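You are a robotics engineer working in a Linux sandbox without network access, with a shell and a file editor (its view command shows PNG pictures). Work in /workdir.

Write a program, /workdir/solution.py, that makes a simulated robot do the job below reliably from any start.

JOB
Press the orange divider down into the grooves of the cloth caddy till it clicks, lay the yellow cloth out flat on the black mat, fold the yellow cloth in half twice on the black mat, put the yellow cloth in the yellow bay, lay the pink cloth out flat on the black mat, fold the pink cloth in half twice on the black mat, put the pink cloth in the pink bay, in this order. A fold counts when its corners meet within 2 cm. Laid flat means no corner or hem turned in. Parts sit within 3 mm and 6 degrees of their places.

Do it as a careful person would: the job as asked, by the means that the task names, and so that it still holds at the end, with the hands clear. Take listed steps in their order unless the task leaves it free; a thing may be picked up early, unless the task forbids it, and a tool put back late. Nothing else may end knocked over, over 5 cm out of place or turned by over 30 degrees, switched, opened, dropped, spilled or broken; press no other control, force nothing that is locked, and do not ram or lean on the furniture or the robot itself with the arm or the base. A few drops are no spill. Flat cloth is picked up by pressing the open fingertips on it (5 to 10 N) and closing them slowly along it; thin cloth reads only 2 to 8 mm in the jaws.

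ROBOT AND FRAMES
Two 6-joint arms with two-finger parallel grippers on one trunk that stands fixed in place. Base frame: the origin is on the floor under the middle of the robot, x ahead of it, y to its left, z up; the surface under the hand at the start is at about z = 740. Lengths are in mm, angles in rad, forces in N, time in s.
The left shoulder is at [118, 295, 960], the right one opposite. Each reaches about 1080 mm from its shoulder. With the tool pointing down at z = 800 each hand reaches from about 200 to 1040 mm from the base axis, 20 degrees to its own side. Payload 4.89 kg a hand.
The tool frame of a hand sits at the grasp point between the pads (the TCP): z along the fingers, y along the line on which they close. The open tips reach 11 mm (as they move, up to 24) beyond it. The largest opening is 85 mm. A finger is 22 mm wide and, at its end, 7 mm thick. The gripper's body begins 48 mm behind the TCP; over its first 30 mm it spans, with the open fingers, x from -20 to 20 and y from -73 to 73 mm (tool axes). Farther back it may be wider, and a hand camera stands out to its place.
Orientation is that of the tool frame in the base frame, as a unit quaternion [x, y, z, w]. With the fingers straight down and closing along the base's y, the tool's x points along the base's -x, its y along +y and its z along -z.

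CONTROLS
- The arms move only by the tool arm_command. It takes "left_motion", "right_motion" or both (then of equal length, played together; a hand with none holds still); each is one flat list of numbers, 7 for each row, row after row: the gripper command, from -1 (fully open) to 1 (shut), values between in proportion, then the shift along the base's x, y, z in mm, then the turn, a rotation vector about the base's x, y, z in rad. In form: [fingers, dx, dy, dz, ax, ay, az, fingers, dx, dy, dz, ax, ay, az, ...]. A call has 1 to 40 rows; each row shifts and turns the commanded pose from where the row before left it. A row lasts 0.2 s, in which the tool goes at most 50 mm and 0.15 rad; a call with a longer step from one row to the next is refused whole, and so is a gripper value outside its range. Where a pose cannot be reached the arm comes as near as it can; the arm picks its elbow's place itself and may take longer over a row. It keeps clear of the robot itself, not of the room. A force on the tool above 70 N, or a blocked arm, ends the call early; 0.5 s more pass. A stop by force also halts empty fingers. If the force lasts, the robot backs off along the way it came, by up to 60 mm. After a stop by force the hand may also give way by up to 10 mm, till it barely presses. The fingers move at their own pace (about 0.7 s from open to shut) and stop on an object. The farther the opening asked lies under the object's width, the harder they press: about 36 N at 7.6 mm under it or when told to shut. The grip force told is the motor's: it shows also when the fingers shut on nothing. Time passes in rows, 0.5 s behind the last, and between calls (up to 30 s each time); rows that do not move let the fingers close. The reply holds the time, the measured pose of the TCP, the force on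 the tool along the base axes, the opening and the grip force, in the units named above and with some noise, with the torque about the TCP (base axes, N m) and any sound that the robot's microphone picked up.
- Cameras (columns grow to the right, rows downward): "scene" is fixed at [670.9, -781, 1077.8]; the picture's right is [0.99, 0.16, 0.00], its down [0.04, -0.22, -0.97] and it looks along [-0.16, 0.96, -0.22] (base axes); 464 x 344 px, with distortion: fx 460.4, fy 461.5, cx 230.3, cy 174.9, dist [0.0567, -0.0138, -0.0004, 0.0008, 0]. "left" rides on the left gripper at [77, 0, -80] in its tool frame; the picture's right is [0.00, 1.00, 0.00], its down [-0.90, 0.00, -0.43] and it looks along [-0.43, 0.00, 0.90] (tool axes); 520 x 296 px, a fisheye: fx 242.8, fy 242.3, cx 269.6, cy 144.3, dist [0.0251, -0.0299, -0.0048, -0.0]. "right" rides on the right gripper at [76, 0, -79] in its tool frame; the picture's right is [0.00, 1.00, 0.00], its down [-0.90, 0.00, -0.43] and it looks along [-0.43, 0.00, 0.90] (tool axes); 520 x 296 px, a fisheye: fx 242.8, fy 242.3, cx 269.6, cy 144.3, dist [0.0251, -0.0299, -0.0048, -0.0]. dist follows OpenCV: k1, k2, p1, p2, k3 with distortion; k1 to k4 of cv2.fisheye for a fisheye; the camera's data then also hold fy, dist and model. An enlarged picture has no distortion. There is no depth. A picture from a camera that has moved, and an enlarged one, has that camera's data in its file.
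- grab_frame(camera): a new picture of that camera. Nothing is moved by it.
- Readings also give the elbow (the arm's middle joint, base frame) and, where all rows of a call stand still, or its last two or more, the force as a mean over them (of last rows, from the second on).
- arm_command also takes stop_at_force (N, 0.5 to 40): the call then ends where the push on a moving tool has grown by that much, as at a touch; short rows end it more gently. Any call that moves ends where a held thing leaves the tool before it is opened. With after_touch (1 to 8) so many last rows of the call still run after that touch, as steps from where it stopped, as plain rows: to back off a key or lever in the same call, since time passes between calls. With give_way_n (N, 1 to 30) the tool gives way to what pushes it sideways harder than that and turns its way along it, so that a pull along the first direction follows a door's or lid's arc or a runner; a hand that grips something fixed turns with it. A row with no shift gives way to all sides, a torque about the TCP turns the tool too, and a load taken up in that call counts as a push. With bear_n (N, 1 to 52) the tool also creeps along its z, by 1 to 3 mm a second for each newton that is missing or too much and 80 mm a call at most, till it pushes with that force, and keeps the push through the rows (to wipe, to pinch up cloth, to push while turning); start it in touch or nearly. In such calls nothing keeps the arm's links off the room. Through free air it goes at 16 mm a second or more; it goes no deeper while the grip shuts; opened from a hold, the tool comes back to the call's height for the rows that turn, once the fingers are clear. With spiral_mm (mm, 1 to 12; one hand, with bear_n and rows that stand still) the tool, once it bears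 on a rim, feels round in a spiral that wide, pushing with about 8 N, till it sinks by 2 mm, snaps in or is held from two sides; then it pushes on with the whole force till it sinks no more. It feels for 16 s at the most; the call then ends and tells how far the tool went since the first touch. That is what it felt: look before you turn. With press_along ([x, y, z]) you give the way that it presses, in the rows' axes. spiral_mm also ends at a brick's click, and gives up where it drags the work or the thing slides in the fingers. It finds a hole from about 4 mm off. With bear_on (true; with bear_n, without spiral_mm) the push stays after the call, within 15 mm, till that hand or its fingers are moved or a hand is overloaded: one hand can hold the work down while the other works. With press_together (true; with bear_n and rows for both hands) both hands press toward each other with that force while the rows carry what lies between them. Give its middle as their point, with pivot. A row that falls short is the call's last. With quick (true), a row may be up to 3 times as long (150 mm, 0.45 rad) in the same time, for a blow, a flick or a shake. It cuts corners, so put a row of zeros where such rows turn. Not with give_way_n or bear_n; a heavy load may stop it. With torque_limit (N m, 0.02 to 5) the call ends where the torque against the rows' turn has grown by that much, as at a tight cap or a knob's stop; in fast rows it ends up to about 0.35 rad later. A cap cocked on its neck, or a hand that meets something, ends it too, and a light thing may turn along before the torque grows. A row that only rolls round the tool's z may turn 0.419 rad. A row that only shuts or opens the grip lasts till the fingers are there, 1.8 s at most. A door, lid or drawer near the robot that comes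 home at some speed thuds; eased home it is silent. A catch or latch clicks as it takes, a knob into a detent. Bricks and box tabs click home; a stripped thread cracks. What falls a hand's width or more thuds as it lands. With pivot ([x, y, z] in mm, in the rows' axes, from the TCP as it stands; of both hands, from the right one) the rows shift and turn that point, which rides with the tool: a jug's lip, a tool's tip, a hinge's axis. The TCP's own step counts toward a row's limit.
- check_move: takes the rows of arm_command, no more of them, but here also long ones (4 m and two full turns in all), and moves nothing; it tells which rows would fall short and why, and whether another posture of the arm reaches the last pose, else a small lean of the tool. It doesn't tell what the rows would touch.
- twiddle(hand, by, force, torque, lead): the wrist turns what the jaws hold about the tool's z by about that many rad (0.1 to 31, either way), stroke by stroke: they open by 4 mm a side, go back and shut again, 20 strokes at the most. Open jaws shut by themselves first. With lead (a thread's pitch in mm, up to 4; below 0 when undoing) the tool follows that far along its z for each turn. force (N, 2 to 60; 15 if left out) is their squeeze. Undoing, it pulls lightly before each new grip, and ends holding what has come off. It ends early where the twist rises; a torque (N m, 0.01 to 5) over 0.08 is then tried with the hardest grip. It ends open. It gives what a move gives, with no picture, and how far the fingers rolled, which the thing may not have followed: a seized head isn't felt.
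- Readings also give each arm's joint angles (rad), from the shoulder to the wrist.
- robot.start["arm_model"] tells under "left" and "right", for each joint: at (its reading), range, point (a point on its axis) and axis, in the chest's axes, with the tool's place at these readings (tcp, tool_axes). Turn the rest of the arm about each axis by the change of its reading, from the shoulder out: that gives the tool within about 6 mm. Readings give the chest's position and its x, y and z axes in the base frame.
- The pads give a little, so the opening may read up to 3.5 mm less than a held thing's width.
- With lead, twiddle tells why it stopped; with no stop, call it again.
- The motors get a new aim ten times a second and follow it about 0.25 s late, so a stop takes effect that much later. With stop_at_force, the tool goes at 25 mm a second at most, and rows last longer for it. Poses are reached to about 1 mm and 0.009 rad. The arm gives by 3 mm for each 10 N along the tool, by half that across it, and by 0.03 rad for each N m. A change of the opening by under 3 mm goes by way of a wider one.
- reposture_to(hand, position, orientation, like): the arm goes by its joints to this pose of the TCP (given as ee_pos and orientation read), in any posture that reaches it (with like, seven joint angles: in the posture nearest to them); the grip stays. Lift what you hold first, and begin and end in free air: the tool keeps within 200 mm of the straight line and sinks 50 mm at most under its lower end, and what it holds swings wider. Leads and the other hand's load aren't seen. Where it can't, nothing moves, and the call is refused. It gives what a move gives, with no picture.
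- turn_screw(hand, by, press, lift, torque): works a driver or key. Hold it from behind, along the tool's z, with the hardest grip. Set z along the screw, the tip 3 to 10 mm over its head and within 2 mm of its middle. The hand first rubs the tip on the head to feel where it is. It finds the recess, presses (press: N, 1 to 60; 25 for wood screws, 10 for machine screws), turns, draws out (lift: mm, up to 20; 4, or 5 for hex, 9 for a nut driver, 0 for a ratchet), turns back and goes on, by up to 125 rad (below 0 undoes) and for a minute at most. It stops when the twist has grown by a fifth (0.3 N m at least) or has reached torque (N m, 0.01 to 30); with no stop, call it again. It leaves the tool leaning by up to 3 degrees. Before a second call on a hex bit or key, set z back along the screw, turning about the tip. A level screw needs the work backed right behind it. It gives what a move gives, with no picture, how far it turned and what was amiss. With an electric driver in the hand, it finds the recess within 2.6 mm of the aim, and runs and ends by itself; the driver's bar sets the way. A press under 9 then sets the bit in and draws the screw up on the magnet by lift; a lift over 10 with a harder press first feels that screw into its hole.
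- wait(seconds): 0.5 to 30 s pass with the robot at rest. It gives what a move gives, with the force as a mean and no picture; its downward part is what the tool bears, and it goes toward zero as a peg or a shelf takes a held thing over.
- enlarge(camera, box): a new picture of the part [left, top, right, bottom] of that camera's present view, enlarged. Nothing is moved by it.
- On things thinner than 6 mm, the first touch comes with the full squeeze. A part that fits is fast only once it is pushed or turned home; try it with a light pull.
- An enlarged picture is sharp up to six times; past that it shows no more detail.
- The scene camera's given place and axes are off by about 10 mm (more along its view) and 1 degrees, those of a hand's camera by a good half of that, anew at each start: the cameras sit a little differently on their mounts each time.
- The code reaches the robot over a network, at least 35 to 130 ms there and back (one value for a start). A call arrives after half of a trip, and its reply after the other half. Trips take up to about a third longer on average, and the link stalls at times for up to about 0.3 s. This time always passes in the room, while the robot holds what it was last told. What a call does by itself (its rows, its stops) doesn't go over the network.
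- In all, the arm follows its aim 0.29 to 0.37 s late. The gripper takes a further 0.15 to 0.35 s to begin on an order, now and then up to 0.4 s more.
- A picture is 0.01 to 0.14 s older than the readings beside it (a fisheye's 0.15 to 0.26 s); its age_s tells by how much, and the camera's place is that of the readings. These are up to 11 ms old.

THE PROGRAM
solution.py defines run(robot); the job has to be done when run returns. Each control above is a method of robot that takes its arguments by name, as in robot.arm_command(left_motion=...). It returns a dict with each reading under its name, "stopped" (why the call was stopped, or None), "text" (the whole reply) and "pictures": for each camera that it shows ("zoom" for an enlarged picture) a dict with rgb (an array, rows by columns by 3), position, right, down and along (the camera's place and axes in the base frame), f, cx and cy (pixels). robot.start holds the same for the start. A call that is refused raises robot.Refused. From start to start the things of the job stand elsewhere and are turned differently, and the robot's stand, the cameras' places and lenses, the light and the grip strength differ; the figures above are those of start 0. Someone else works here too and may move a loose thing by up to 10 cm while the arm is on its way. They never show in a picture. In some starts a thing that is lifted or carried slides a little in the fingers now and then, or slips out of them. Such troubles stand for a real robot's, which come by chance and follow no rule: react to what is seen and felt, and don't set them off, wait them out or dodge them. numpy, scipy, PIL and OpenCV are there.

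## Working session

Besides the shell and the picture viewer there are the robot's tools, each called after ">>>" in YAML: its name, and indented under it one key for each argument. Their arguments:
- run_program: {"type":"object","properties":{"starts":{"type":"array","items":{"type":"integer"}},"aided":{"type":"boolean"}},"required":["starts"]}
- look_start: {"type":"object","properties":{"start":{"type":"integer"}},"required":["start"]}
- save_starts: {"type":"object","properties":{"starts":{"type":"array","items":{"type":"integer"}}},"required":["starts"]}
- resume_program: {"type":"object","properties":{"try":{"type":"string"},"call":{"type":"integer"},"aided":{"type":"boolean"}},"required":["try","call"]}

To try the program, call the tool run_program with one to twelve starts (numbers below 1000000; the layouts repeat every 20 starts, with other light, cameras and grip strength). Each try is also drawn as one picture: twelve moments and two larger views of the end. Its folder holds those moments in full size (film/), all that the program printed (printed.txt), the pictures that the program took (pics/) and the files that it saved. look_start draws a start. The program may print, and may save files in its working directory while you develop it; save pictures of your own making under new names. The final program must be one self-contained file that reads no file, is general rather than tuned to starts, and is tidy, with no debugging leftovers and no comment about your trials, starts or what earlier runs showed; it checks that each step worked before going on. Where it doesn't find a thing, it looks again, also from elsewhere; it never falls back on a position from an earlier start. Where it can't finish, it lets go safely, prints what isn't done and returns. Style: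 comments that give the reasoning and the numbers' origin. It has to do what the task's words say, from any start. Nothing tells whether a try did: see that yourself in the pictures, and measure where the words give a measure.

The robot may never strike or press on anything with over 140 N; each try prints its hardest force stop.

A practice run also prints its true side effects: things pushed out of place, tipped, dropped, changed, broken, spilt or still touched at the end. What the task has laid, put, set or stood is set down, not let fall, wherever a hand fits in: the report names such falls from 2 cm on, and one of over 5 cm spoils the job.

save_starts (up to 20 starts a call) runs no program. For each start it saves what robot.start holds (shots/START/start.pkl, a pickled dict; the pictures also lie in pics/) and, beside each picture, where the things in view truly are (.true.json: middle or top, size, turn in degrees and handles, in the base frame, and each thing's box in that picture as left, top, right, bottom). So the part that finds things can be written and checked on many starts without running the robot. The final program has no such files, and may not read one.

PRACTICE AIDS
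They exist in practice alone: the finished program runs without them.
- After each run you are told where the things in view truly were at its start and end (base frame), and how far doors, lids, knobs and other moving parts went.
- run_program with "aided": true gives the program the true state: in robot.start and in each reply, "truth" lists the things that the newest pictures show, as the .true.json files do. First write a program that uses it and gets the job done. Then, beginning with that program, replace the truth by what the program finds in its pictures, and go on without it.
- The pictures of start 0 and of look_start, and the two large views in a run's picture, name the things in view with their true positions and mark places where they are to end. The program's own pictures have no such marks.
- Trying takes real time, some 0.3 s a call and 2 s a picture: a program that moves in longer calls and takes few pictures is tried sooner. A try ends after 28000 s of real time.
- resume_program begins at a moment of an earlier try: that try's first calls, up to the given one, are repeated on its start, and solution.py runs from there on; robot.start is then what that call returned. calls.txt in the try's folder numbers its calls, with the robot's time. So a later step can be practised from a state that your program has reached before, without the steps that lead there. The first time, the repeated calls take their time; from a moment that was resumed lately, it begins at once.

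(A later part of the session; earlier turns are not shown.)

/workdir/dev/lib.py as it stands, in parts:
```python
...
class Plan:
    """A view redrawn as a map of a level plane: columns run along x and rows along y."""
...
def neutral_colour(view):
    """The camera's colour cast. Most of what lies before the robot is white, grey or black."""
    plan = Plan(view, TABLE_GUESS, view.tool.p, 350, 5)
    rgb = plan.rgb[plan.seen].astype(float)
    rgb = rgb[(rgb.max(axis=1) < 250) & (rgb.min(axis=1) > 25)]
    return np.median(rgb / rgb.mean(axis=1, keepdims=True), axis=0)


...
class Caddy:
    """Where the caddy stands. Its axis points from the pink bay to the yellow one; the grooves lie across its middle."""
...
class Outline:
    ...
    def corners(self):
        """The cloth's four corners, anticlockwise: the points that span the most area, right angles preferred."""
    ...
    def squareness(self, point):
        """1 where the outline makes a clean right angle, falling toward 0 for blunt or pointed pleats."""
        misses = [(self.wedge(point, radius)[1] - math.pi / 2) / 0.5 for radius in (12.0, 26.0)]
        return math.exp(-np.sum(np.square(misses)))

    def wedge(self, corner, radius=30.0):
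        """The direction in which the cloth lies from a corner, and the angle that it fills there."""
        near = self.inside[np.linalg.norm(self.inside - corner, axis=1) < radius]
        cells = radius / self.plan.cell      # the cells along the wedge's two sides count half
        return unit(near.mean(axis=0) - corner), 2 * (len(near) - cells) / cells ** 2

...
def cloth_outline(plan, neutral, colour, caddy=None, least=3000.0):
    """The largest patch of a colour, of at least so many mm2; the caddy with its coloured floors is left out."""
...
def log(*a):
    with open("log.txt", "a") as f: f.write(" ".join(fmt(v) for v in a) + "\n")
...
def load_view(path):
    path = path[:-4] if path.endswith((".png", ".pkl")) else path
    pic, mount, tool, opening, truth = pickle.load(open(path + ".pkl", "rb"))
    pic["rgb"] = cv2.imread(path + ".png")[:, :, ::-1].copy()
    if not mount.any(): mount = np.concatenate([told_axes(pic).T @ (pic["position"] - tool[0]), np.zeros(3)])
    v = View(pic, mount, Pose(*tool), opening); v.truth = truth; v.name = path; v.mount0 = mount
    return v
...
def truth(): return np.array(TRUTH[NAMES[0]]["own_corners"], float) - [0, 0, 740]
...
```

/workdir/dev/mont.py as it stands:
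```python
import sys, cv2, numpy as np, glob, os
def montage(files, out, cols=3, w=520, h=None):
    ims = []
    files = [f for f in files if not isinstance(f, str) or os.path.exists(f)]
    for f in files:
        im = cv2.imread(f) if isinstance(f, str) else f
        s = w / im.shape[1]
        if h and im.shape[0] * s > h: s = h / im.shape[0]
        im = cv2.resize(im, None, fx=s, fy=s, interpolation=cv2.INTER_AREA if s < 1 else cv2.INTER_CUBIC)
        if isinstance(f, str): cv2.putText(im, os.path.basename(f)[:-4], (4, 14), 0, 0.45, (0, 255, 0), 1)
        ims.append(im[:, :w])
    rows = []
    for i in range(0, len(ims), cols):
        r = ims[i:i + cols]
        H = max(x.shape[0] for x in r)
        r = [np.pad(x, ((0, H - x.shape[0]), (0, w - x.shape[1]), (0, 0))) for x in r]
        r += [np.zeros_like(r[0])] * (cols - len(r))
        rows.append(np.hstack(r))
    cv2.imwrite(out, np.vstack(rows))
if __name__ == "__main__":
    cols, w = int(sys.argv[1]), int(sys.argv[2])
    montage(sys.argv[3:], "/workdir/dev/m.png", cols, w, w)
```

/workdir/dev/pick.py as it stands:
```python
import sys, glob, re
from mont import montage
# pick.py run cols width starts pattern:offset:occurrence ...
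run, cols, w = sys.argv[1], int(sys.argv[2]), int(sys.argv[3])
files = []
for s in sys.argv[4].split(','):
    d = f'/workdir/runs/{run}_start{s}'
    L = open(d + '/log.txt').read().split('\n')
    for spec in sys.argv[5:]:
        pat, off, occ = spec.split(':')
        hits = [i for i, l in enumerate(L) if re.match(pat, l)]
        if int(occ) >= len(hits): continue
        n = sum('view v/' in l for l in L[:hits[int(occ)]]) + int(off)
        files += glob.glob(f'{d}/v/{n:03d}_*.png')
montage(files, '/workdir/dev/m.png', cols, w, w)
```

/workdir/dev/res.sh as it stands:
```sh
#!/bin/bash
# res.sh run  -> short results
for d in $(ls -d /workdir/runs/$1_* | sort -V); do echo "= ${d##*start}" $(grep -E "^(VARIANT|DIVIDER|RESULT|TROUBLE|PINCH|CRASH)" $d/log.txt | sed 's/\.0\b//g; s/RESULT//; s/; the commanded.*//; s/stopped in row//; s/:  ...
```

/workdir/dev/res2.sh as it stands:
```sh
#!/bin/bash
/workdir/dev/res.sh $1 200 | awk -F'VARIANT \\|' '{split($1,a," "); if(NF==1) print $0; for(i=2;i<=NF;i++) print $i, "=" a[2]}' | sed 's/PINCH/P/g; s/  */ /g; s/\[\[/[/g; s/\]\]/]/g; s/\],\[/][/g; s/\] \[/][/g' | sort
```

View /workdir/dev/m.png

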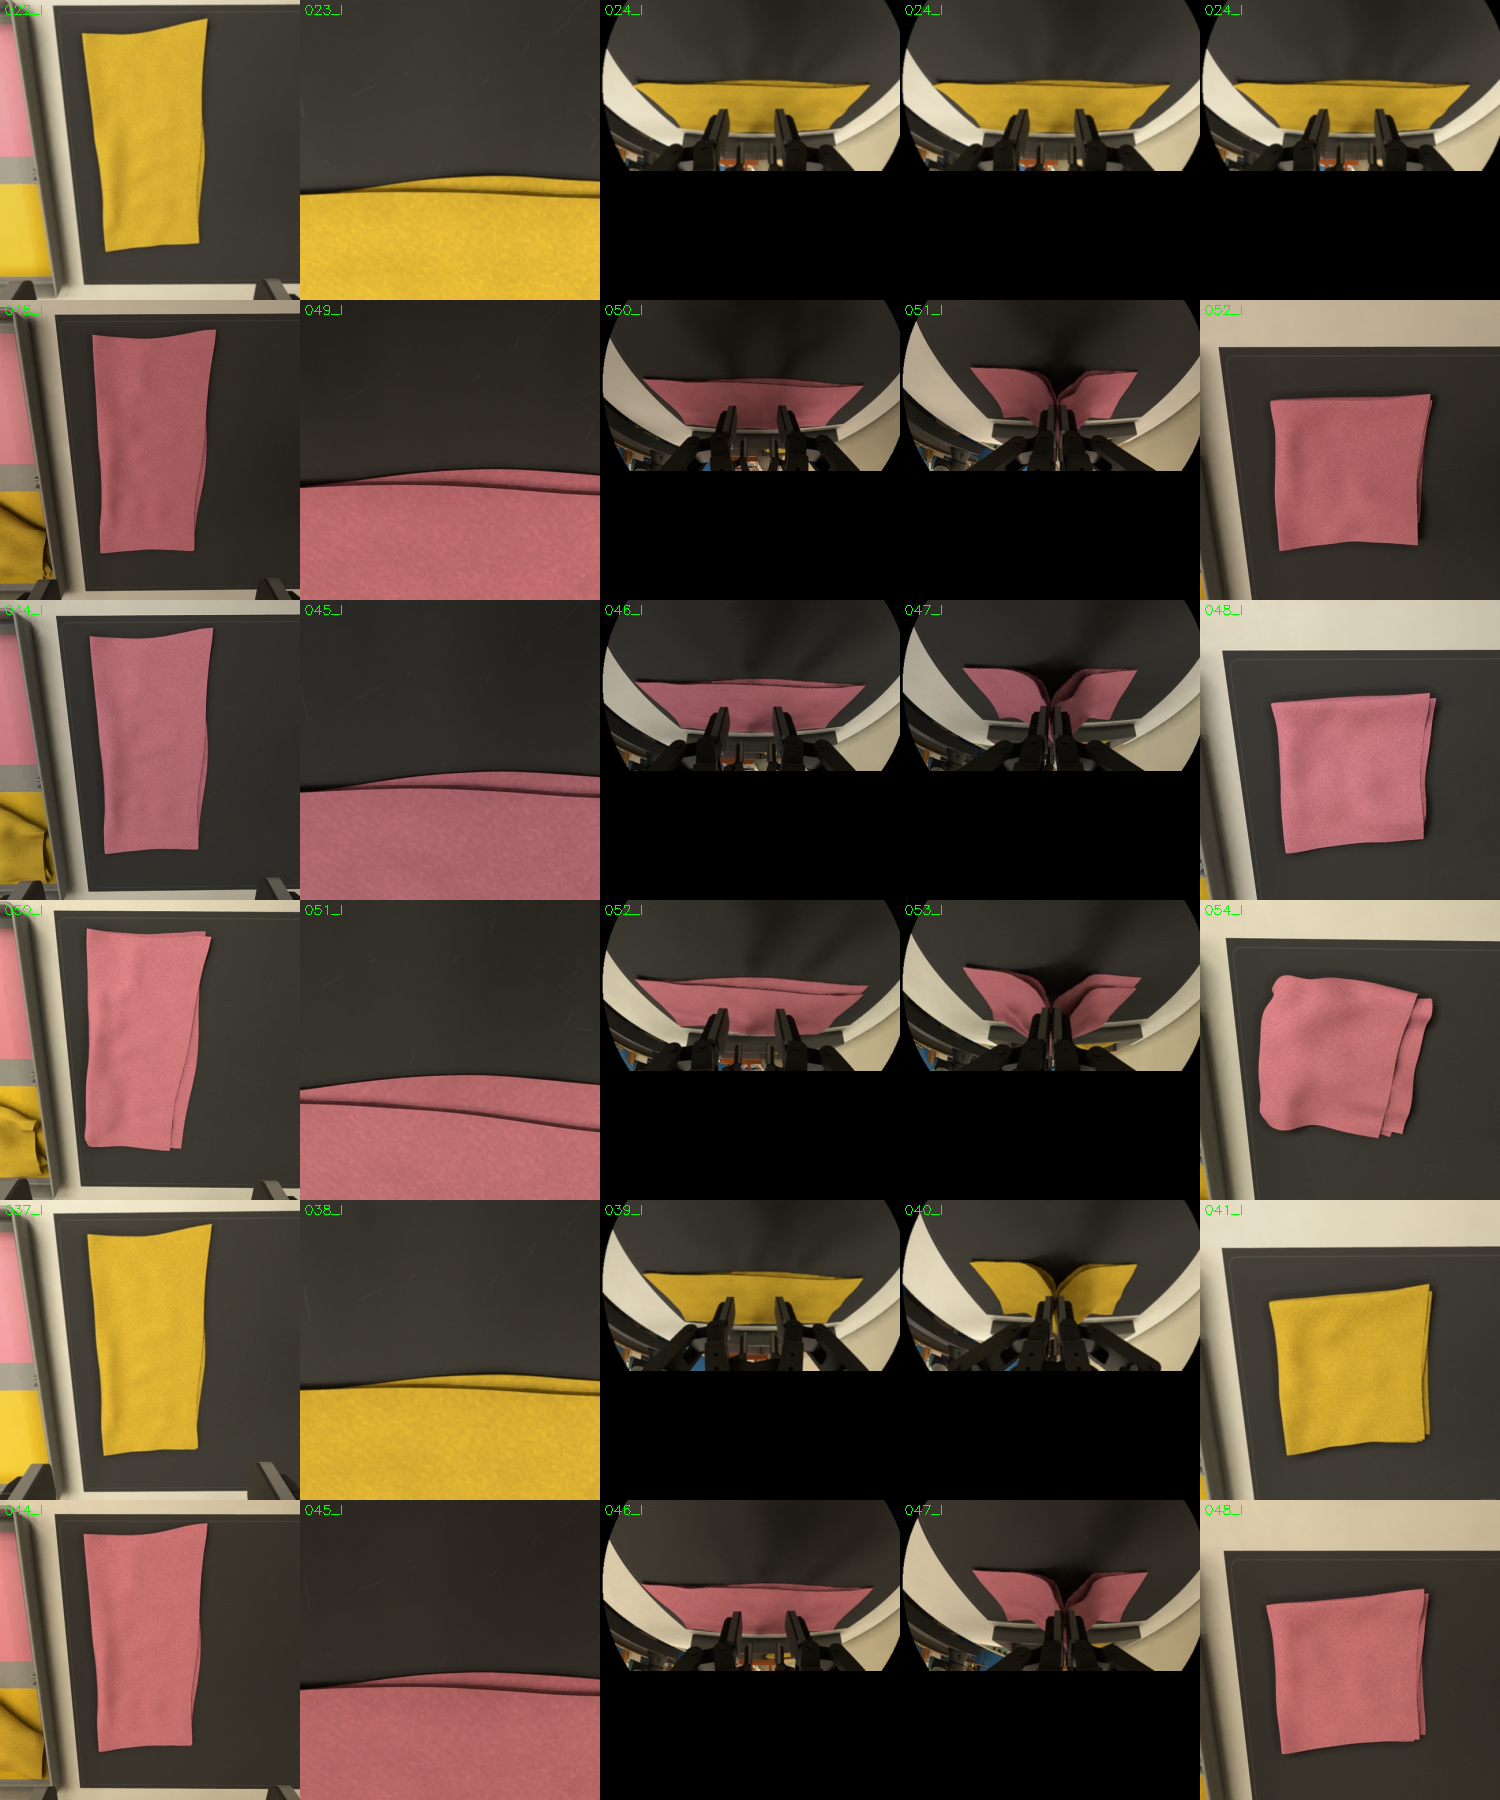

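```bash
cd /workdir/runs; for r in 018 019 020 021 022 023 024 025 026 027 028 029 030 031 032; do d=$(ls -d ${r}_* | head -1); echo $r $(ls -d ${r}_* | wc -l) $(sed -n '/development only/,$p' $d/solution.py | grep -o "def [a-z0-9_]*" | awk '{print $2}' | tail -n +12 | tr '\n' ' '); done; grep -n "def tobay" -A28 ../dev/i.py | cut -c1-220; ../dev/res2.sh 022 | sed 's/.* f2/f2/' | cut -c1-150
```

```text
018 2 run
019 12 __init__ top corners yaw_for slide flatten pinch arc side loose pinch2 fold ridge carry letgo axes_of spread reach slide flatten c3 grab carry letgo fold1 to_bay __init__ points truth poses come press shut carry release quad fold1 hem run run
020 12 __init__ top corners yaw_for slide flatten pinch arc side loose pinch2 fold ridge carry letgo axes_of spread reach slide flatten c3 grab carry letgo fold1 to_bay __init__ points truth poses come press shut carry release quad fold1 hem finish top fold1 sweep run run
021 6 touch_pose __init__ top corners yaw_for slide flatten pinch arc side loose pinch2 fold ridge carry letgo axes_of spread reach slide flatten c3 grab carry letgo fold1 to_bay __init__ points truth poses come press shut carry release quad fold1 hem finish top fold1 sweep run note vary run
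022 2 run run
023 12 touch_pose __init__ top corners yaw_for slide flatten pinch arc side loose pinch2 fold ridge carry letgo axes_of spread reach slide flatten c3 grab carry letgo fold1 to_bay __init__ points truth poses come press shut carry release quad fold1 hem finish top fold1 sweep note come fold1 retreat ridge2 edge_pinch over2 end pose run tobay begin run run
024 12 touch_pose __init__ top corners yaw_for slide flatten pinch arc side loose pinch2 fold ridge carry letgo axes_of spread reach slide flatten c3 grab carry letgo fold1 to_bay __init__ points truth poses come press shut carry release quad fold1 hem finish top fold1 sweep note come fold1 retreat ridge2 edge_pinch over2 end pose run tobay begin __init__ hem stack ridge2 tobay begin run run
025 12 spread_of truth note loose fold1 strip hem ridge2 stack tip take relay tobay begin run run
026 1 resume spread_of truth note loose fold1 strip hem ridge2 stack tip take relay tobay begin corner peek cycle run run
027 1 resume spread_of truth note loose fold1 strip hem ridge2 stack tip take relay tobay begin corner peek cycle pat bay1 look run run
028 12 spread_of truth note loose fold1 strip hem ridge2 stack tip begin corner peek cycle pat grab bay1 run run
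029 1 resume spread_of truth note loose fold1 strip hem ridge2 stack tip begin corner peek cycle pat grab bay1 run now run
030 1 resume spread_of truth note loose fold1 strip hem ridge2 stack tip begin corner peek cycle pat grab bay1 run peek run
031 12 spread_of truth note loose fold1 strip hem ridge2 stack tip begin corner peek cycle pat wide2 iron grab bay1 run run
032 1 resume spread_of truth note loose fold1 strip hem ridge2 stack tip begin corner peek cycle pat wide2 iron grab bay1 flap peek run run
41:    def tobay(self, pts, depth, w, force, side=.2):
42-        f = self; cad = f.b.caddy
43-        x0 = pts[:, 0].min(); band = pts[pts[:, 0] < x0 + 40]
44-        ys = {"left": band[:, 1].max() - 15, "right": band[:, 1].min() + 15}
45-        gap = max(0, 121 - ys["left"] + ys["right"]); ys["left"] += gap / 2; ys["right"] -= gap / 2
46-        E = {h: np.array([pts[np.abs(pts[:, 1] - y) < 8, 0].min(), y]) for h, y in ys.items()}
47-        g = f.sweep(E, np.array([1., 0]), depth, w, 0, force, 1, side=side)
48-        m = (g["left"].xy + g["right"].xy) / 2
49-        xh = min(m[0] + 100, 740)
50-        f.carry(g, [(m[0] + 30, m[1], 80), (xh, m[1], 180), (xh, m[1] - 10, 215)]); f.note("z")
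51-        g = {h: v._replace(xy=np.array([m[0], v.xy[1]])) for h, v in g.items()}
52-        out = cad.outward(self.colour); P = lambda d, h: (*(cad.middle + [0, -3] + d * out), h)
53-        f.carry(g, [(730 + 170 * out[0], 170, 215), P(220, 215), P(220, 160)])
54-        f.carry(g, [P(195 - 112 * math.sin(t), 40 + 112 * math.cos(t)) for t in np.linspace(0, 1.4, 7)], 80)
55-        f.b.eyes.wide("left")
56-        f.carry(g, [P(48, 45), P(40, 24)], 60)
57-        f.release(HANDS, 24, 110)
58-        f.b.park("right"); f.b.look("left", cad.bay(self.colour), 110, -.5, 300, .05); f.note("bay")
59-def begin(robot, divider=True):
60-    robot = Spy(robot); NAMES[:] = ["handled divider"]
61-    b = Bench(robot)
62-    b.survey_mat(); b.survey_caddy()
63-    if divider: DividerJob(b).run()
64-    return b, layout_index()
= 66 CRASH Trouble('the divider does not stand upright')
= 71 DIVIDER [][0.44,0.6,-4.5] CRASH Trouble('the right hand fell short of its goal')
```

```bash
cd /workdir/dev; ./res2.sh 024 | sed 's/flat.* f2/f2/' | cut -c1-170; python3 pick.py 024 8 190 $(ls -d ../runs/024_* | sed 's/.*start//' | tr '\n' ',' | sed 's/,$//') "RESULT bay:0:0" "RESULT bay:0:1"; cp m.png m1.png; python3 pick.py 035 8 190 240,241,242,243,244,245,246,247,250,251 "RESULT bay:0:0" "RESULT bay:0:1"; python3 -c "
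import cv2,numpy as np
cv2.imwrite('m.png',np.vstack([cv2.imread('m1.png'),np.full((10,1520,3),255,np.uint8),cv2.imread('m.png')]))"
```

```text
 V0 p F0 f2 [56,-153][31,-97][1,-15] S162 35 P 0.2 2.3 z [64,-55,-1][56,-21,3][-14,5,-1] bay [6,-94][13,-44][-4,8] S102 53 =100
 V0 p F0 f2 [-48,-79][6,-35][-73,-44] S92 36 P 0 1.4 z [-58,22,-67][-38,19,1][-80,65,-67] bay [-125,48][-57,-14][-131,53] S141 48 =108
 V0 p F1 f2 [-27,42][-15,16][-22,36] S49 29 P 2.3 4.2 z [-16,53,12][-5,23,0][-2,39,20] bay [9,67][-6,25][37,51] S67 37 =104
 V0 y F0 f2 [-13,13][-2,1][-11,9] S18 28 P 0.2 3.5 z [-18,-2,-12][-11,6,-9][-13,17,4] bay [0,-11][-1,6][-14,32] S45 40 =108
 V0 y F0 f2 [32,8][-2,4][30,-8] S34 37 P 3 2 z [37,15,3][-1,1,7][28,-1,-4] bay [-1,28][-35,11][2,6] S38 47 =100
 V0 y F1 f2 [-14,35][-44,-37][1,15] S78 32 P 2.5 3.2 z [23,38,21][-21,-12,30][15,13,2] bay [-19,34][-50,-12][-1,9] S55 45 =104
 V1 p F0 f2 [-18,-5][15,-102][-21,32] S138 40 P 2.8 3 z [-25,-52,-63][-29,-124,-41][-6,39,13] bay [-104,-96][-82,-172][-62,4] S190 52 =101
 V1 y F0 CRASH Trouble('the yellow cloth will not lie flat') =109
 V1 y F0 f2 [-56,41][-38,19][-17,11] S69 28 P 3 1.9 z [-32,55,40][-16,32,24][-7,17,15] bay [-61,53][-39,30][-14,17] S80 37 =101
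 V1 y F1 TROUBLE not there flat 8 100 P 4.8 5.7 f1 [-9,5][-6,4] P 3.2 CRASH ValueError('zero-size array to reduction operation maximum which has no identity') =105
 V2 p F0 f2 [-9,-140][38,-159][-6,11] S175 41 P 2.1 1.6 z [19,-168,-64][24,-111,-43][-9,11,-2] bay [-51,-141][-33,-111][-24,12] S155 70 =102
 V2 p F1 flat 5 97 P 2.8 2.2 f1 [-7,5][-4,3] P 3.5 CRASH ValueError('zero-size array to reduction operation maximum which has no identity') =106
 V2 y F0 CRASH Trouble('the yellow cloth will not lie flat') =110
 V2 y F0 f2 [-33,48][-21,0][-29,32] S58 24 P 1.8 4.1 z [22,70,47][-13,1,11][12,41,24] bay [-38,72][-78,-38][-2,19] S117 41 =102
 V2 y F1 f2 [-12,82][-34,-17][2,64] S101 39 P 5.5 2.8 z [13,65,24][-22,-24,12][13,31,8] bay [8,55][-25,-27][20,43] S88 46 =106
 V3 p F1 f2 [-14,15][-8,-3][-19,8] S20 24 P 3.6 3.6 z [-19,17,-1][-11,8,3][3,19,24] bay [-10,20][-2,13][68,-35] S95 27 =107
 V3 y F0 CRASH Trouble('the yellow cloth will not lie flat') =123
 V3 y F0 CRASH Trouble('the yellow cloth will not lie flat') =131
 V3 y F1 f2 [-4,45][-16,-10][9,22] S56 32 P 2.1 3.2 z [19,74,24][-23,29,28][8,13,-8] bay [-24,85][-71,22][0,18] S88 50 =107
```

View /workdir/dev/m.png

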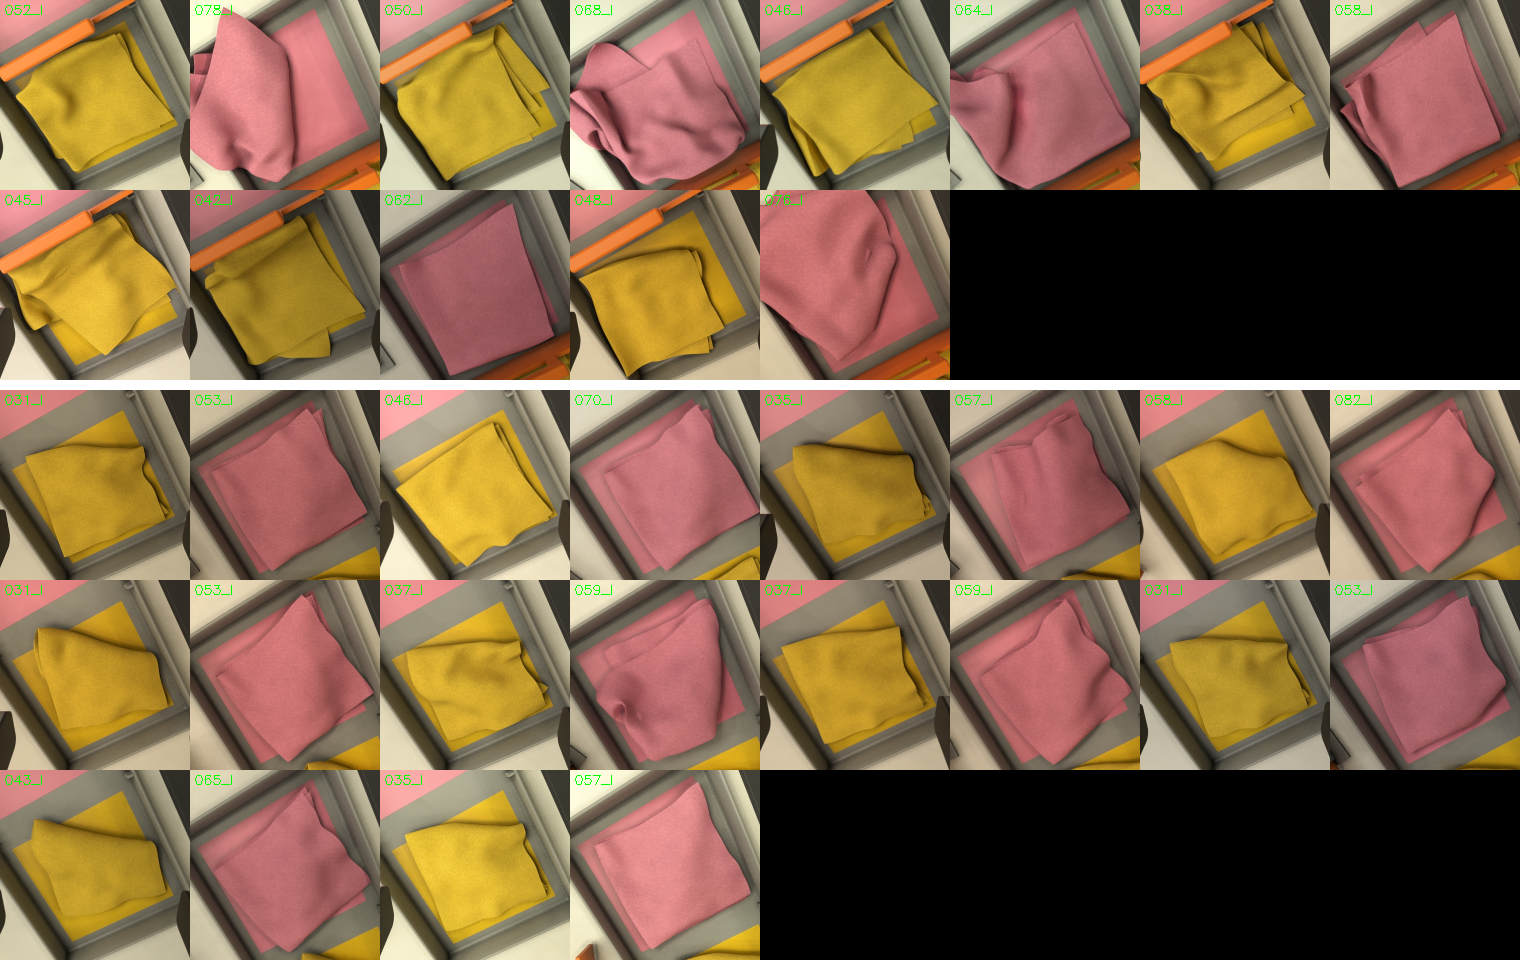

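```bash
cd /workdir/dev; ./res2.sh 033 | grep " K0" | sed 's/flat.* bay/bay/' ; ./res2.sh 028 | sed 's/flat.* f2/f2/' | cut -c1-190; python3 pick.py 033 8 190 $(./res2.sh 033 | grep " K[01].* y " | sed 's/.*=//' | tr '\n' ',' | sed 's/,$//') "RESULT bay:0:0" "RESULT bay:0:1"; cat e24.py; sed -n 29,60p l.py | cut -c1-250
```

```text
 K0 F0 P0 p bay [-17,-13][-12,-14][-4,2] S21 36 [1,-1] =200
 K0 F0 P0 y bay [-9,16][-6,9][3,2] S18 37 [1,-1] =200
 K0 F0 P1 p bay [-6,-6][-1,-5][-1,3] S11 38 [1,0] =206
 K0 F0 P1 y bay [-6,7][1,-2][-4,6] S12 32 [1,0] =206
 K0 F1 P0 p bay [-10,-8][-4,-4][0,4] S15 38 [1,3] =203
 K0 F1 P0 y bay [-12,15][-7,8][4,1] S21 36 [1,3] =203
 K0 F1 P1 p bay [-14,-7][-3,1][-7,-4] S15 30 [1,1] =209
 K0 F1 P1 y bay [-9,18][-2,10][-1,9] S20 35 [1,1] =209
 s18 d3 V0 y CRASH Trouble('the yellow cloth will not lie flat') =160
 s18 d3 V1 y CRASH Trouble('the yellow cloth will not lie flat') =166
 s18 d5 V0 p f2 [-11,10][-5,-5][-9,10] S16 29 P 7.9 z [-7,-1,-2][-10,-6,-9][-13,-7,20] op [-8,2][-8,-7][-7,6] S22 48 bay [-12,5][-10,-4][-6,7] S13 45 [1,-1] =163
 s18 d5 V0 y f2 [-10,25][-3,15][-5,-3] S28 19 P 5.4 z [8,10,-12][8,7,-4][-5,-3,18] MISS [-5,20][0,16][-5,3] S21 18 P 6.7 z [8,11,-16][6,6,-9][-1,-1,14] MISS [-3,18][1,14][-5,2] S18 18 P 8.6 
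 s18 d5 V1 p f2 [-8,16][0,5][-3,2] S18 16 P 3.7 z [5,7,-4][2,3,-2][1,0,6] op [1,9][-1,5][4,-1] S13 37 bay [0,9][0,4][6,-1] S12 34 [1,1] =169
 s18 d5 V1 y f2 [-19,7][-11,-3][-2,5] S20 29 P 3.6 z [-7,-6,-5][-6,-7,-7][1,1,3] op [7,-14][11,-11][-11,-8] S33 44 bay [10,-13][10,-13][-16,-12] S26 39 [1,1] =169
 s22 d3 V0 p f2 [-11,9][-3,0][-8,-1] S14 25 P 9.6 z [-3,1,0][-1,0,-5][-5,-1,11] op [-12,3][-4,1][-7,6] S13 47 bay [-17,0][-6,1][-11,6] S17 44 [1,0] =161
 s22 d3 V0 y f2 [-11,14][-1,2][-9,-1] S17 21 P 4.5 z [-2,-2,-19][-2,-2,-14][-8,-3,7] op [-14,-13][-2,-3][1,-4] S21 40 bay [-17,-15][-6,-3][0,-5] S22 34 [1,0] =161
 s22 d5 V0 p f2 [-10,-2][0,-13][-7,-3] S14 25 P 6.8 z [-3,-6,-2][-2,-8,-4][-6,-5,12] op [-1,-13][0,-16][-9,0] S23 47 bay [0,-17][2,-20][-13,-2] S23 45 [3,0] =164
 s22 d5 V0 y f2 [-12,2][-2,-3][-10,-7] S12 19 P 4.8 z [-7,-4,-10][-7,-7,-17][-8,-4,0] op [9,-5][11,-5][1,-7] S15 39 bay [5,-9][9,-2][-3,-9] S14 35 [3,0] =164
 s22 d5 V1 p f2 [-14,20][-3,6][-5,4] S24 18 P 6 z [-2,2,-19][-3,3,-13][-3,2,0] op [-2,4][-5,4][-4,4] S10 42 bay [-2,6][-4,5][-5,8] S9 39 [1,0] =170
 s22 d5 V1 y f2 [-14,-16][-4,-32][-2,-8] S32 27 P 3 z [-12,-13,-11][-19,-23,-11][-4,-5,1] op [14,-25][83,-35][-6,-3] S94 41 bay [10,-28][78,-36][-13,3] S99 37 [1,0] =170
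 s27 d3 V0 p f2 [-10,10][-5,-3][-8,0] S14 22 P 6.5 z [-6,6,-18][-9,-4,-14][-9,1,4] op [-7,1][-6,-7][-1,-6] S17 46 bay [-1,-2][-5,-6][2,-5] S7 44 [1,0] =162
 s27 d3 V0 y f2 [-10,15][-3,5][-7,-2] S18 30 P 5.1 z [4,4,-10][0,1,-3][-2,-2,5] op [-8,-2][3,2][15,-25] S84 83 bay [-14,-10][-2,1][-5,-18] S23 29 [1,0] =162
 s27 d3 V1 p f2 [-9,15][-3,6][-2,2] S17 16 P 6.8 z [-2,7,-15][-8,7,-7][-3,1,3] op [-6,5][-4,2][2,-1] S18 40 bay [-11,9][-3,2][2,2] S15 35 [0,1] =148
 s27 d3 V1 y f2 [-4,4][1,-6][-3,2] S11 24 P 6 z [-3,7,-22][-4,-1,-17][-4,3,3] op [-8,-11][2,-8][13,-28] S98 100 bay [2,-2][11,-1][2,0] S11 41 [0,1] =148
 s27 d5 V0 p f2 [-2,6][1,-8][-3,-3] S14 31 P 6.3 z [-1,3,-13][-6,-4,-10][-3,-4,7] op [0,0][-4,-10][-2,-5] S26 46 bay [-1,-2][3,-21][-9,1] S25 36 [1,0] =165
 s27 d5 V0 y f2 [-1,-13][-12,-9][-22,-3] S23 27 P 6.2 z [0,-10,-6][-8,-16,-12][-10,-16,-6] op [19,9][18,-9][8,-7] S22 50 bay [23,8][14,-13][9,-11] S24 47 [1,0] =165
 s27 d5 V1 y f2 [-52,38][-5,20][16,-94] S148 31 P 3.7 z [-3,34,-54][4,4,-14][29,-68,-29] MISS [-32,37][-1,17][18,-88] S134 28 P 5.1 z [-2,2,3][6,7,3][31,-63,-33] MISS [-34,23][-9,19][16,-82]
= 147 TROUBLE the divider does not stand upright TROUBLE the divider does not stand upright TROUBLE the divider does not stand upright CRASH Trouble('the divider does not stand upright')
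def run(robot):
    b, k = begin(robot)
    for n, colour in enumerate(("yellow", "pink")):
        NAMES[:] = [colour + " cloth"]
        mode = k % 3; F = k // 3 % 2; P = k // 6
        log("VARIANT |", f"K{mode} F{F} P{P}", colour[0])
        f = M(b, colour)
        ol = f.fold2(f.fold1(f.spread()), [(.7, .7), (.7, .1)][F])
        f.bay2(f.push(ol, [-4, 7][P]), mode)
    def bay2(self, ol, mode):
        b, a, cad, L = self.bench, self.arms, self.bench.caddy, ["left"]
        t, d = self.corner(ol)
        s, turn_, length = [(22, math.pi, 179), (48, math.pi, 153), (16 + 42.5, -Q, 111)][mode]
        p = Pinch(b, {"left": Grip(t - s * d, heading(d) + turn_, UPRIGHT)}); m = p.middle
        p.hover(85); p.press(85, 9, 4); p.shut(9)
        self.loose(p, [(m - .06 * length * d, .3 * length), (m - .25 * length * d, .7 * length), (m - .6 * length * d, length + 20), (m - .7 * length * d, length + 80)])
        self.note("z")
        c = cad.bay(self.colour); e = unit(self.aside + cad.outward(self.colour))
        q = Pinch(b, {"left": Grip(c, heading(e) + turn_, UPRIGHT)})
        x0 = [-62, -68, -85][mode]; x1 = [88, 62, 12][mode]
        self.loose(q, [(c + 220 * self.aside, length + 80), (c, length + 80), (c + x0 * e, length + 30), (c + x0 * e, length)])
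        b.eyes.wide("left")
        X = lambda f: c + (x0 + f * (x1 - x0)) * e
        if mode < 2:
            self.loose(q, [(X(.25), .8 * length), (X(.6), .5 * length), (X(.87), .22 * length), (X(1), 8)], 80)
        else:
            ln = lambda f: {"left": f * .4 * e}
            self.loose(q, [(X(.45), .72 * length, ln(.5)), (X(1.1), 32, ln(1))], 80)
            self.loose(q, [(X(.9), 10, ln(1)), (X(.9), 9)], 50)
        if mode == 0:
            q.withdraw(34, 35, 30); self.iron(c + (x1 + s - 24) * e, e, 4, 0, 0)
        else:
            a.stand(L, [0.0] * 5, bear_n=3, press_along=DOWN)
            w = [0, 70, 85][mode]; ws = np.linspace(12, w, 6); prev = [0.0, *ws[:-1]]; step = at_height([0, 0, 48][mode] * e / 6, 0)
            a.play({"left": [r for x, y in zip(ws, prev) for r in [(x, Z3, Z3), (x, step + (tip_reach(x) - tip_reach(y)) * UP, Z3)]] + [(w, Z3, Z3)] * 2}, bear_n=3, press_along=DOWN)
            a.go({"left": raised(a.aim["left"], 130)})
        b.look("left", c, 110, -.5, 300, .05); self.note("bay"); log("RESULT", I(np.array(TRUTH["cloth caddy"]["centre"][:2]) - [730, 0]))
        b.look("left", c + 85 * e, 55, -.5, 200, .05)
```

View /workdir/dev/m.png

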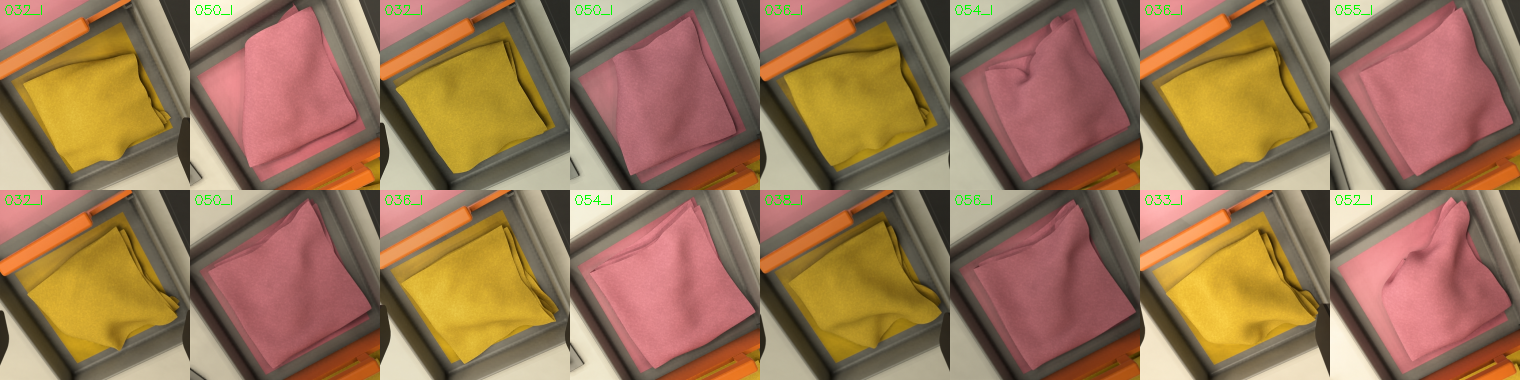

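```bash
cd /workdir/runs; awk '/RESULT flat/{n++} n==2' 035_start245/log.txt | grep -v "\]  $" | head -24 | cut -c1-200; grep -B4 "RESULT flat" 035_start245/log.txt | tail -4 | cut -c1-200; grep "^corners" 035_start243/log.txt | head -13;  grep "^corners" 035_start250/log.txt | head -10
```

```text
RESULT flat 4
    #276 [397s real 841] L n=6 p=[833.4, 299.4, 877.9] F=[0.4, -0.2, -1.4] w=40.3 g=0.1  
    #278 [401s real 844] R n=12 p=[561.0, 293.8, 879.2] F=[-0.1, 1.1, -0.2] w=39.4 g=0.0  
    #280 [404s real 846] L n=2 p=[835.4, 295.9, 807.5] F=[1.2, 0.0, 0.5] w=40.3 g=0.0 R n=2 p=[561.2, 296.1, 807.4] F=[0.1, 0.1, 0.7] w=39.4 g=0.1  
    #282 [406s real 848] L n=1 p=[836.0, 297.4, 807.6] F=[-0.3, 0.1, -0.3] w=40.3 g=0.1 R n=1 p=[559.4, 296.4, 807.7] F=[0.0, 1.1, 0.1] w=39.4 g=0.0  
      TRUE pink cloth [[545, 447, 742], [546, 151, 741], [847, 148, 741], [847, 447, 741]] top 745 open 1.00 {'centre': [700.0, 295.0, 741.0]}
    view v/049_l
    #285 [408s real 852] L n=3 p=[836.9, 297.2, 765.2] F=[-0.5, 0.6, 0.0] w=40.3 g=0.1 R n=3 p=[558.9, 294.7, 765.8] F=[-0.4, -0.1, -0.2] w=39.4 g=0.1  
    #287 [412s real 858] L n=7 p=[837.4, 297.1, 764.0] F=[-1.44, 0.33, 6.25] w=40.3 g=1.2 R n=7 p=[559.0, 295.4, 763.9] F=[-1.19, -1.14, 6.13] w=40.0 g=0.8  
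    #289 [418s real 878] L n=1 p=[837.6, 297.7, 765.6] F=[-2.2, 1.0, 6.8] w=2.7 g=5.4 R n=1 p=[559.1, 295.6, 765.6] F=[0.9, 1.2, 5.6] w=2.8 g=5.3  
    #291 [420s real 883] L n=1 p=[837.6, 297.7, 765.6] F=[-1.56, 0.72, 7.52] w=2.7 g=5.8 R n=1 p=[559.1, 295.6, 765.6] F=[0.48, 1.48, 6.36] w=2.8 g=5.6  
PINCH 2.7 2.8
    #293 [423s real 891] L n=3 p=[835.3, 296.5, 823.1] F=[-0.3, -0.3, -0.1] w=2.7 g=5.2 R n=3 p=[560.7, 295.8, 822.2] F=[-0.3, -0.1, -0.5] w=2.8 g=5.2  
    #295 [426s real 902] L n=8 p=[834.9, 406.2, 923.9] F=[0.0, 0.6, 0.1] w=2.7 g=5.2 R n=8 p=[556.2, 396.4, 925.8] F=[0.0, 0.4, -0.3] w=2.8 g=5.1  
    #296 [430s real 917] L n=15 p=[831.8, 185.7, 771.2] F=[-0.4, 0.2, 0.3] w=2.7 g=4.7 R n=15 p=[559.0, 183.4, 774.1] F=[0.4, 0.0, -0.3] w=2.8 g=5.4  
    #298 [433s real 926] L n=1 p=[831.7, 185.8, 771.3] F=[0.18, -0.16, 0.2] w=30.0 g=0.1 R n=1 p=[559.0, 183.6, 774.2] F=[-0.3, 0.09, -0.02] w=29.3 g=0.1  
    #299 [435s real 932] L n=6 p=[836.8, 144.5, 769.8] F=[-0.1, 0.0, 0.5] w=30.0 g=0.3 R n=6 p=[559.0, 143.6, 771.7] F=[1.0, -0.1, 0.5] w=29.3 g=0.0  
    #301 [437s real 938] L n=1 p=[836.7, 144.4, 769.7] F=[-0.29, 0.12, 0.05] w=30.0 g=0.5 R n=1 p=[559.0, 143.6, 771.5] F=[0.16, 0.09, -0.1] w=29.3 g=0.1  
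    #302 [438s real 941] L n=3 p=[836.0, 144.4, 799.7] F=[0.3, 0.0, 0.0] w=30.0 g=0.0 R n=3 p=[562.9, 143.4, 800.0] F=[0.6, 0.1, -0.6] w=29.3 g=0.0  
    #303 [439s real 943] L n=3 p=[836.5, 144.6, 869.9] F=[0.0, -0.1, -0.4] w=30.0 g=0.1 R n=3 p=[563.6, 144.5, 870.3] F=[-0.8, -0.1, -0.2] w=29.3 g=0.0  
    #304 [442s real 945] R n=12 p=[427.9, -200.1, 999.4] F=[-0.1, 0.2, 0.2] w=29.3 g=0.0  
    #306 [446s real 948] L n=6 p=[703.9, 246.6, 1062.6] F=[-0.7, -0.1, 0.5] w=85.3 g=0.0  
      TRUE pink cloth [[558, 322, 745], [551, 315, 741], [854, 299, 741], [857, 281, 742]] top 755 open 0.53 {'centre': [702.0, 234.0, 743.0]}
    view v/050_l
      TRUE pink cloth [[545, 447, 742], [546, 151, 741], [847, 148, 741], [847, 447, 741]] top 745 open 1.00 {'centre': [700.0, 295.0, 741.0]}
    view v/048_l
corners [[548.4, 150.2], [847.4, 148.2], [847.4, 446.2], [546.4, 447.2]] 88553.00
RESULT flat 4
corners [[554.3, 569.2], [689.3, 576.2], [710.3, 773.2], [554.3, 773.2]] 30032.00
corners [[551.4, 135.4], [803.4, 294.4], [647.4, 539.4], [397.4, 384.4]] 86917.00
corners [[518.8, 198.4], [817.8, 187.4], [848.8, 444.4], [552.8, 495.4]] 84594.00
corners [[546.2, 167.0], [847.2, 148.0], [859.2, 442.0], [562.2, 461.0]] 88559.00
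corners [[548.3, 161.6], [846.3, 149.6], [848.3, 449.6], [548.3, 448.6]] 87789.00
corners [[550.5, 151.4], [850.5, 153.4], [844.5, 450.4], [548.5, 449.4]] 88878.00
corners [[548.2, 152.9], [843.2, 146.9], [845.2, 447.9], [549.2, 449.9]] 88655.00
corners [[548.5, 153.9], [843.5, 146.9], [851.5, 444.9], [549.5, 450.9]] 88746.00
corners [[547.6, 155.4], [844.6, 147.4], [848.6, 447.4], [549.6, 450.4]] 88682.00
corners [[545.6, 150.8], [844.6, 146.8], [847.6, 443.8], [548.6, 448.8]] 89022.00
corners [[546.0, 150.7], [845.0, 147.7], [848.0, 442.7], [548.0, 448.7]] 88900.00
corners [[549.4, 148.6], [849.4, 151.6], [843.4, 449.6], [546.4, 446.6]] 88985.00
corners [[547.3, 151.5], [850.3, 151.5], [847.3, 447.5], [549.3, 449.5]] 89114.00
corners [[555.0, 569.4], [689.0, 576.4], [710.0, 773.4], [554.0, 773.4]] 29887.00
corners [[553.4, 140.5], [776.4, 330.5], [658.4, 536.5], [399.4, 391.5]] 79911.00
corners [[526.3, 203.4], [813.3, 291.4], [849.3, 443.4], [554.3, 500.4]] 70969.00
corners [[526.6, 202.2], [813.6, 293.2], [839.6, 449.2], [546.6, 477.2]] 68453.00
corners [[537.5, 190.3], [841.5, 148.3], [924.5, 280.3], [686.5, 449.3]] 71179.00
corners [[543.4, 155.6], [843.4, 149.6], [917.4, 289.6], [658.4, 432.6]] 70458.00
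corners [[578.3, 147.4], [874.3, 155.4], [854.3, 445.4], [589.3, 444.4]] 83040.00
corners [[569.9, 148.5], [862.9, 166.5], [847.9, 458.5], [548.9, 446.5]] 87745.00
corners [[564.8, 149.3], [853.8, 155.3], [851.8, 448.3], [552.8, 447.3]] 86919.00
corners [[546.8, 154.4], [847.8, 151.4], [851.8, 441.4], [554.8, 452.4]] 87864.00
```

```bash
cd /workdir/dev; cat > t17.py <<'EOF'
from lib import *
import glob, re
from mont import montage
d='/workdir/runs/035_start243'; L=open(d+'/log.txt').read().split('\n')
neutral = neutral_colour(load_view(sorted(glob.glob(d + '/v/*_l.pkl'))[0]))
ims=[]
for i in [i for i,l in enumerate(L) if l.startswith('corners')][3:13]:
    n=sum('view v/' in x for x in L[:i]); v=load_view(glob.glob(f'{d}/v/{n:03d}_*.pkl')[0])
    ol=cloth_outline(Plan(v,742,(698,298),230,1),neutral,'yellow',Caddy([730,0],0)); C=ol.corners()
    print([round(ol.squareness(c),2) for c in C], [[round(ol.wedge(c,r)[1],2) for r in (12,26)] for c in C], np.array(v.truth['yellow cloth']['own_corners'])[:,2])
    ims.append(ol.plan.rgb[50:-50,50:-50,::-1])
cv2.imwrite('m.png',cv2.resize(np.vstack([np.hstack(ims[:5]),np.hstack(ims[5:])]),None,fx=.7,fy=.7))
EOF
python3 t17.py
```

```text
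[0.27, 0.55, 0.95, 0.75] [[2.07, 1.85], [1.92, 1.75], [1.67, 1.52], [1.82, 1.67]] [748. 743. 741. 741.]
[0.35, 0.54, 0.93, 0.65] [[2.03, 1.81], [1.93, 1.73], [1.69, 1.51], [1.88, 1.69]] [745. 743. 741. 741.]
[0.25, 0.47, 0.95, 0.64] [[2.08, 1.85], [1.96, 1.76], [1.68, 1.53], [1.89, 1.68]] [746. 743. 741. 741.]
[0.71, 0.31, 0.4, 0.94] [[1.85, 1.67], [2.04, 1.84], [2.0, 1.78], [1.69, 1.54]] [746. 743. 741. 741.]
[0.76, 0.54, 0.62, 0.92] [[1.81, 1.68], [1.9, 1.78], [1.89, 1.71], [1.71, 1.54]] [745. 743. 741. 741.]
[0.31, 0.41, 0.97, 0.78] [[2.04, 1.83], [2.0, 1.77], [1.64, 1.51], [1.81, 1.65]] [745. 743. 741. 741.]
[0.67, 0.31, 0.45, 0.93] [[1.86, 1.69], [2.04, 1.84], [1.97, 1.77], [1.69, 1.53]] [746. 743. 741. 741.]
[0.22, 0.45, 0.96, 0.64] [[2.11, 1.86], [1.97, 1.77], [1.65, 1.51], [1.89, 1.67]] [746. 743. 741. 741.]
[0.43, 0.95, 0.65, 0.31] [[1.99, 1.76], [1.67, 1.52], [1.88, 1.69], [2.04, 1.84]] [746. 743. 741. 741.]
[0.69, 0.38, 0.56, 0.97] [[1.86, 1.67], [2.0, 1.81], [1.92, 1.74], [1.61, 1.49]] [746. 743. 741. 741.]
```

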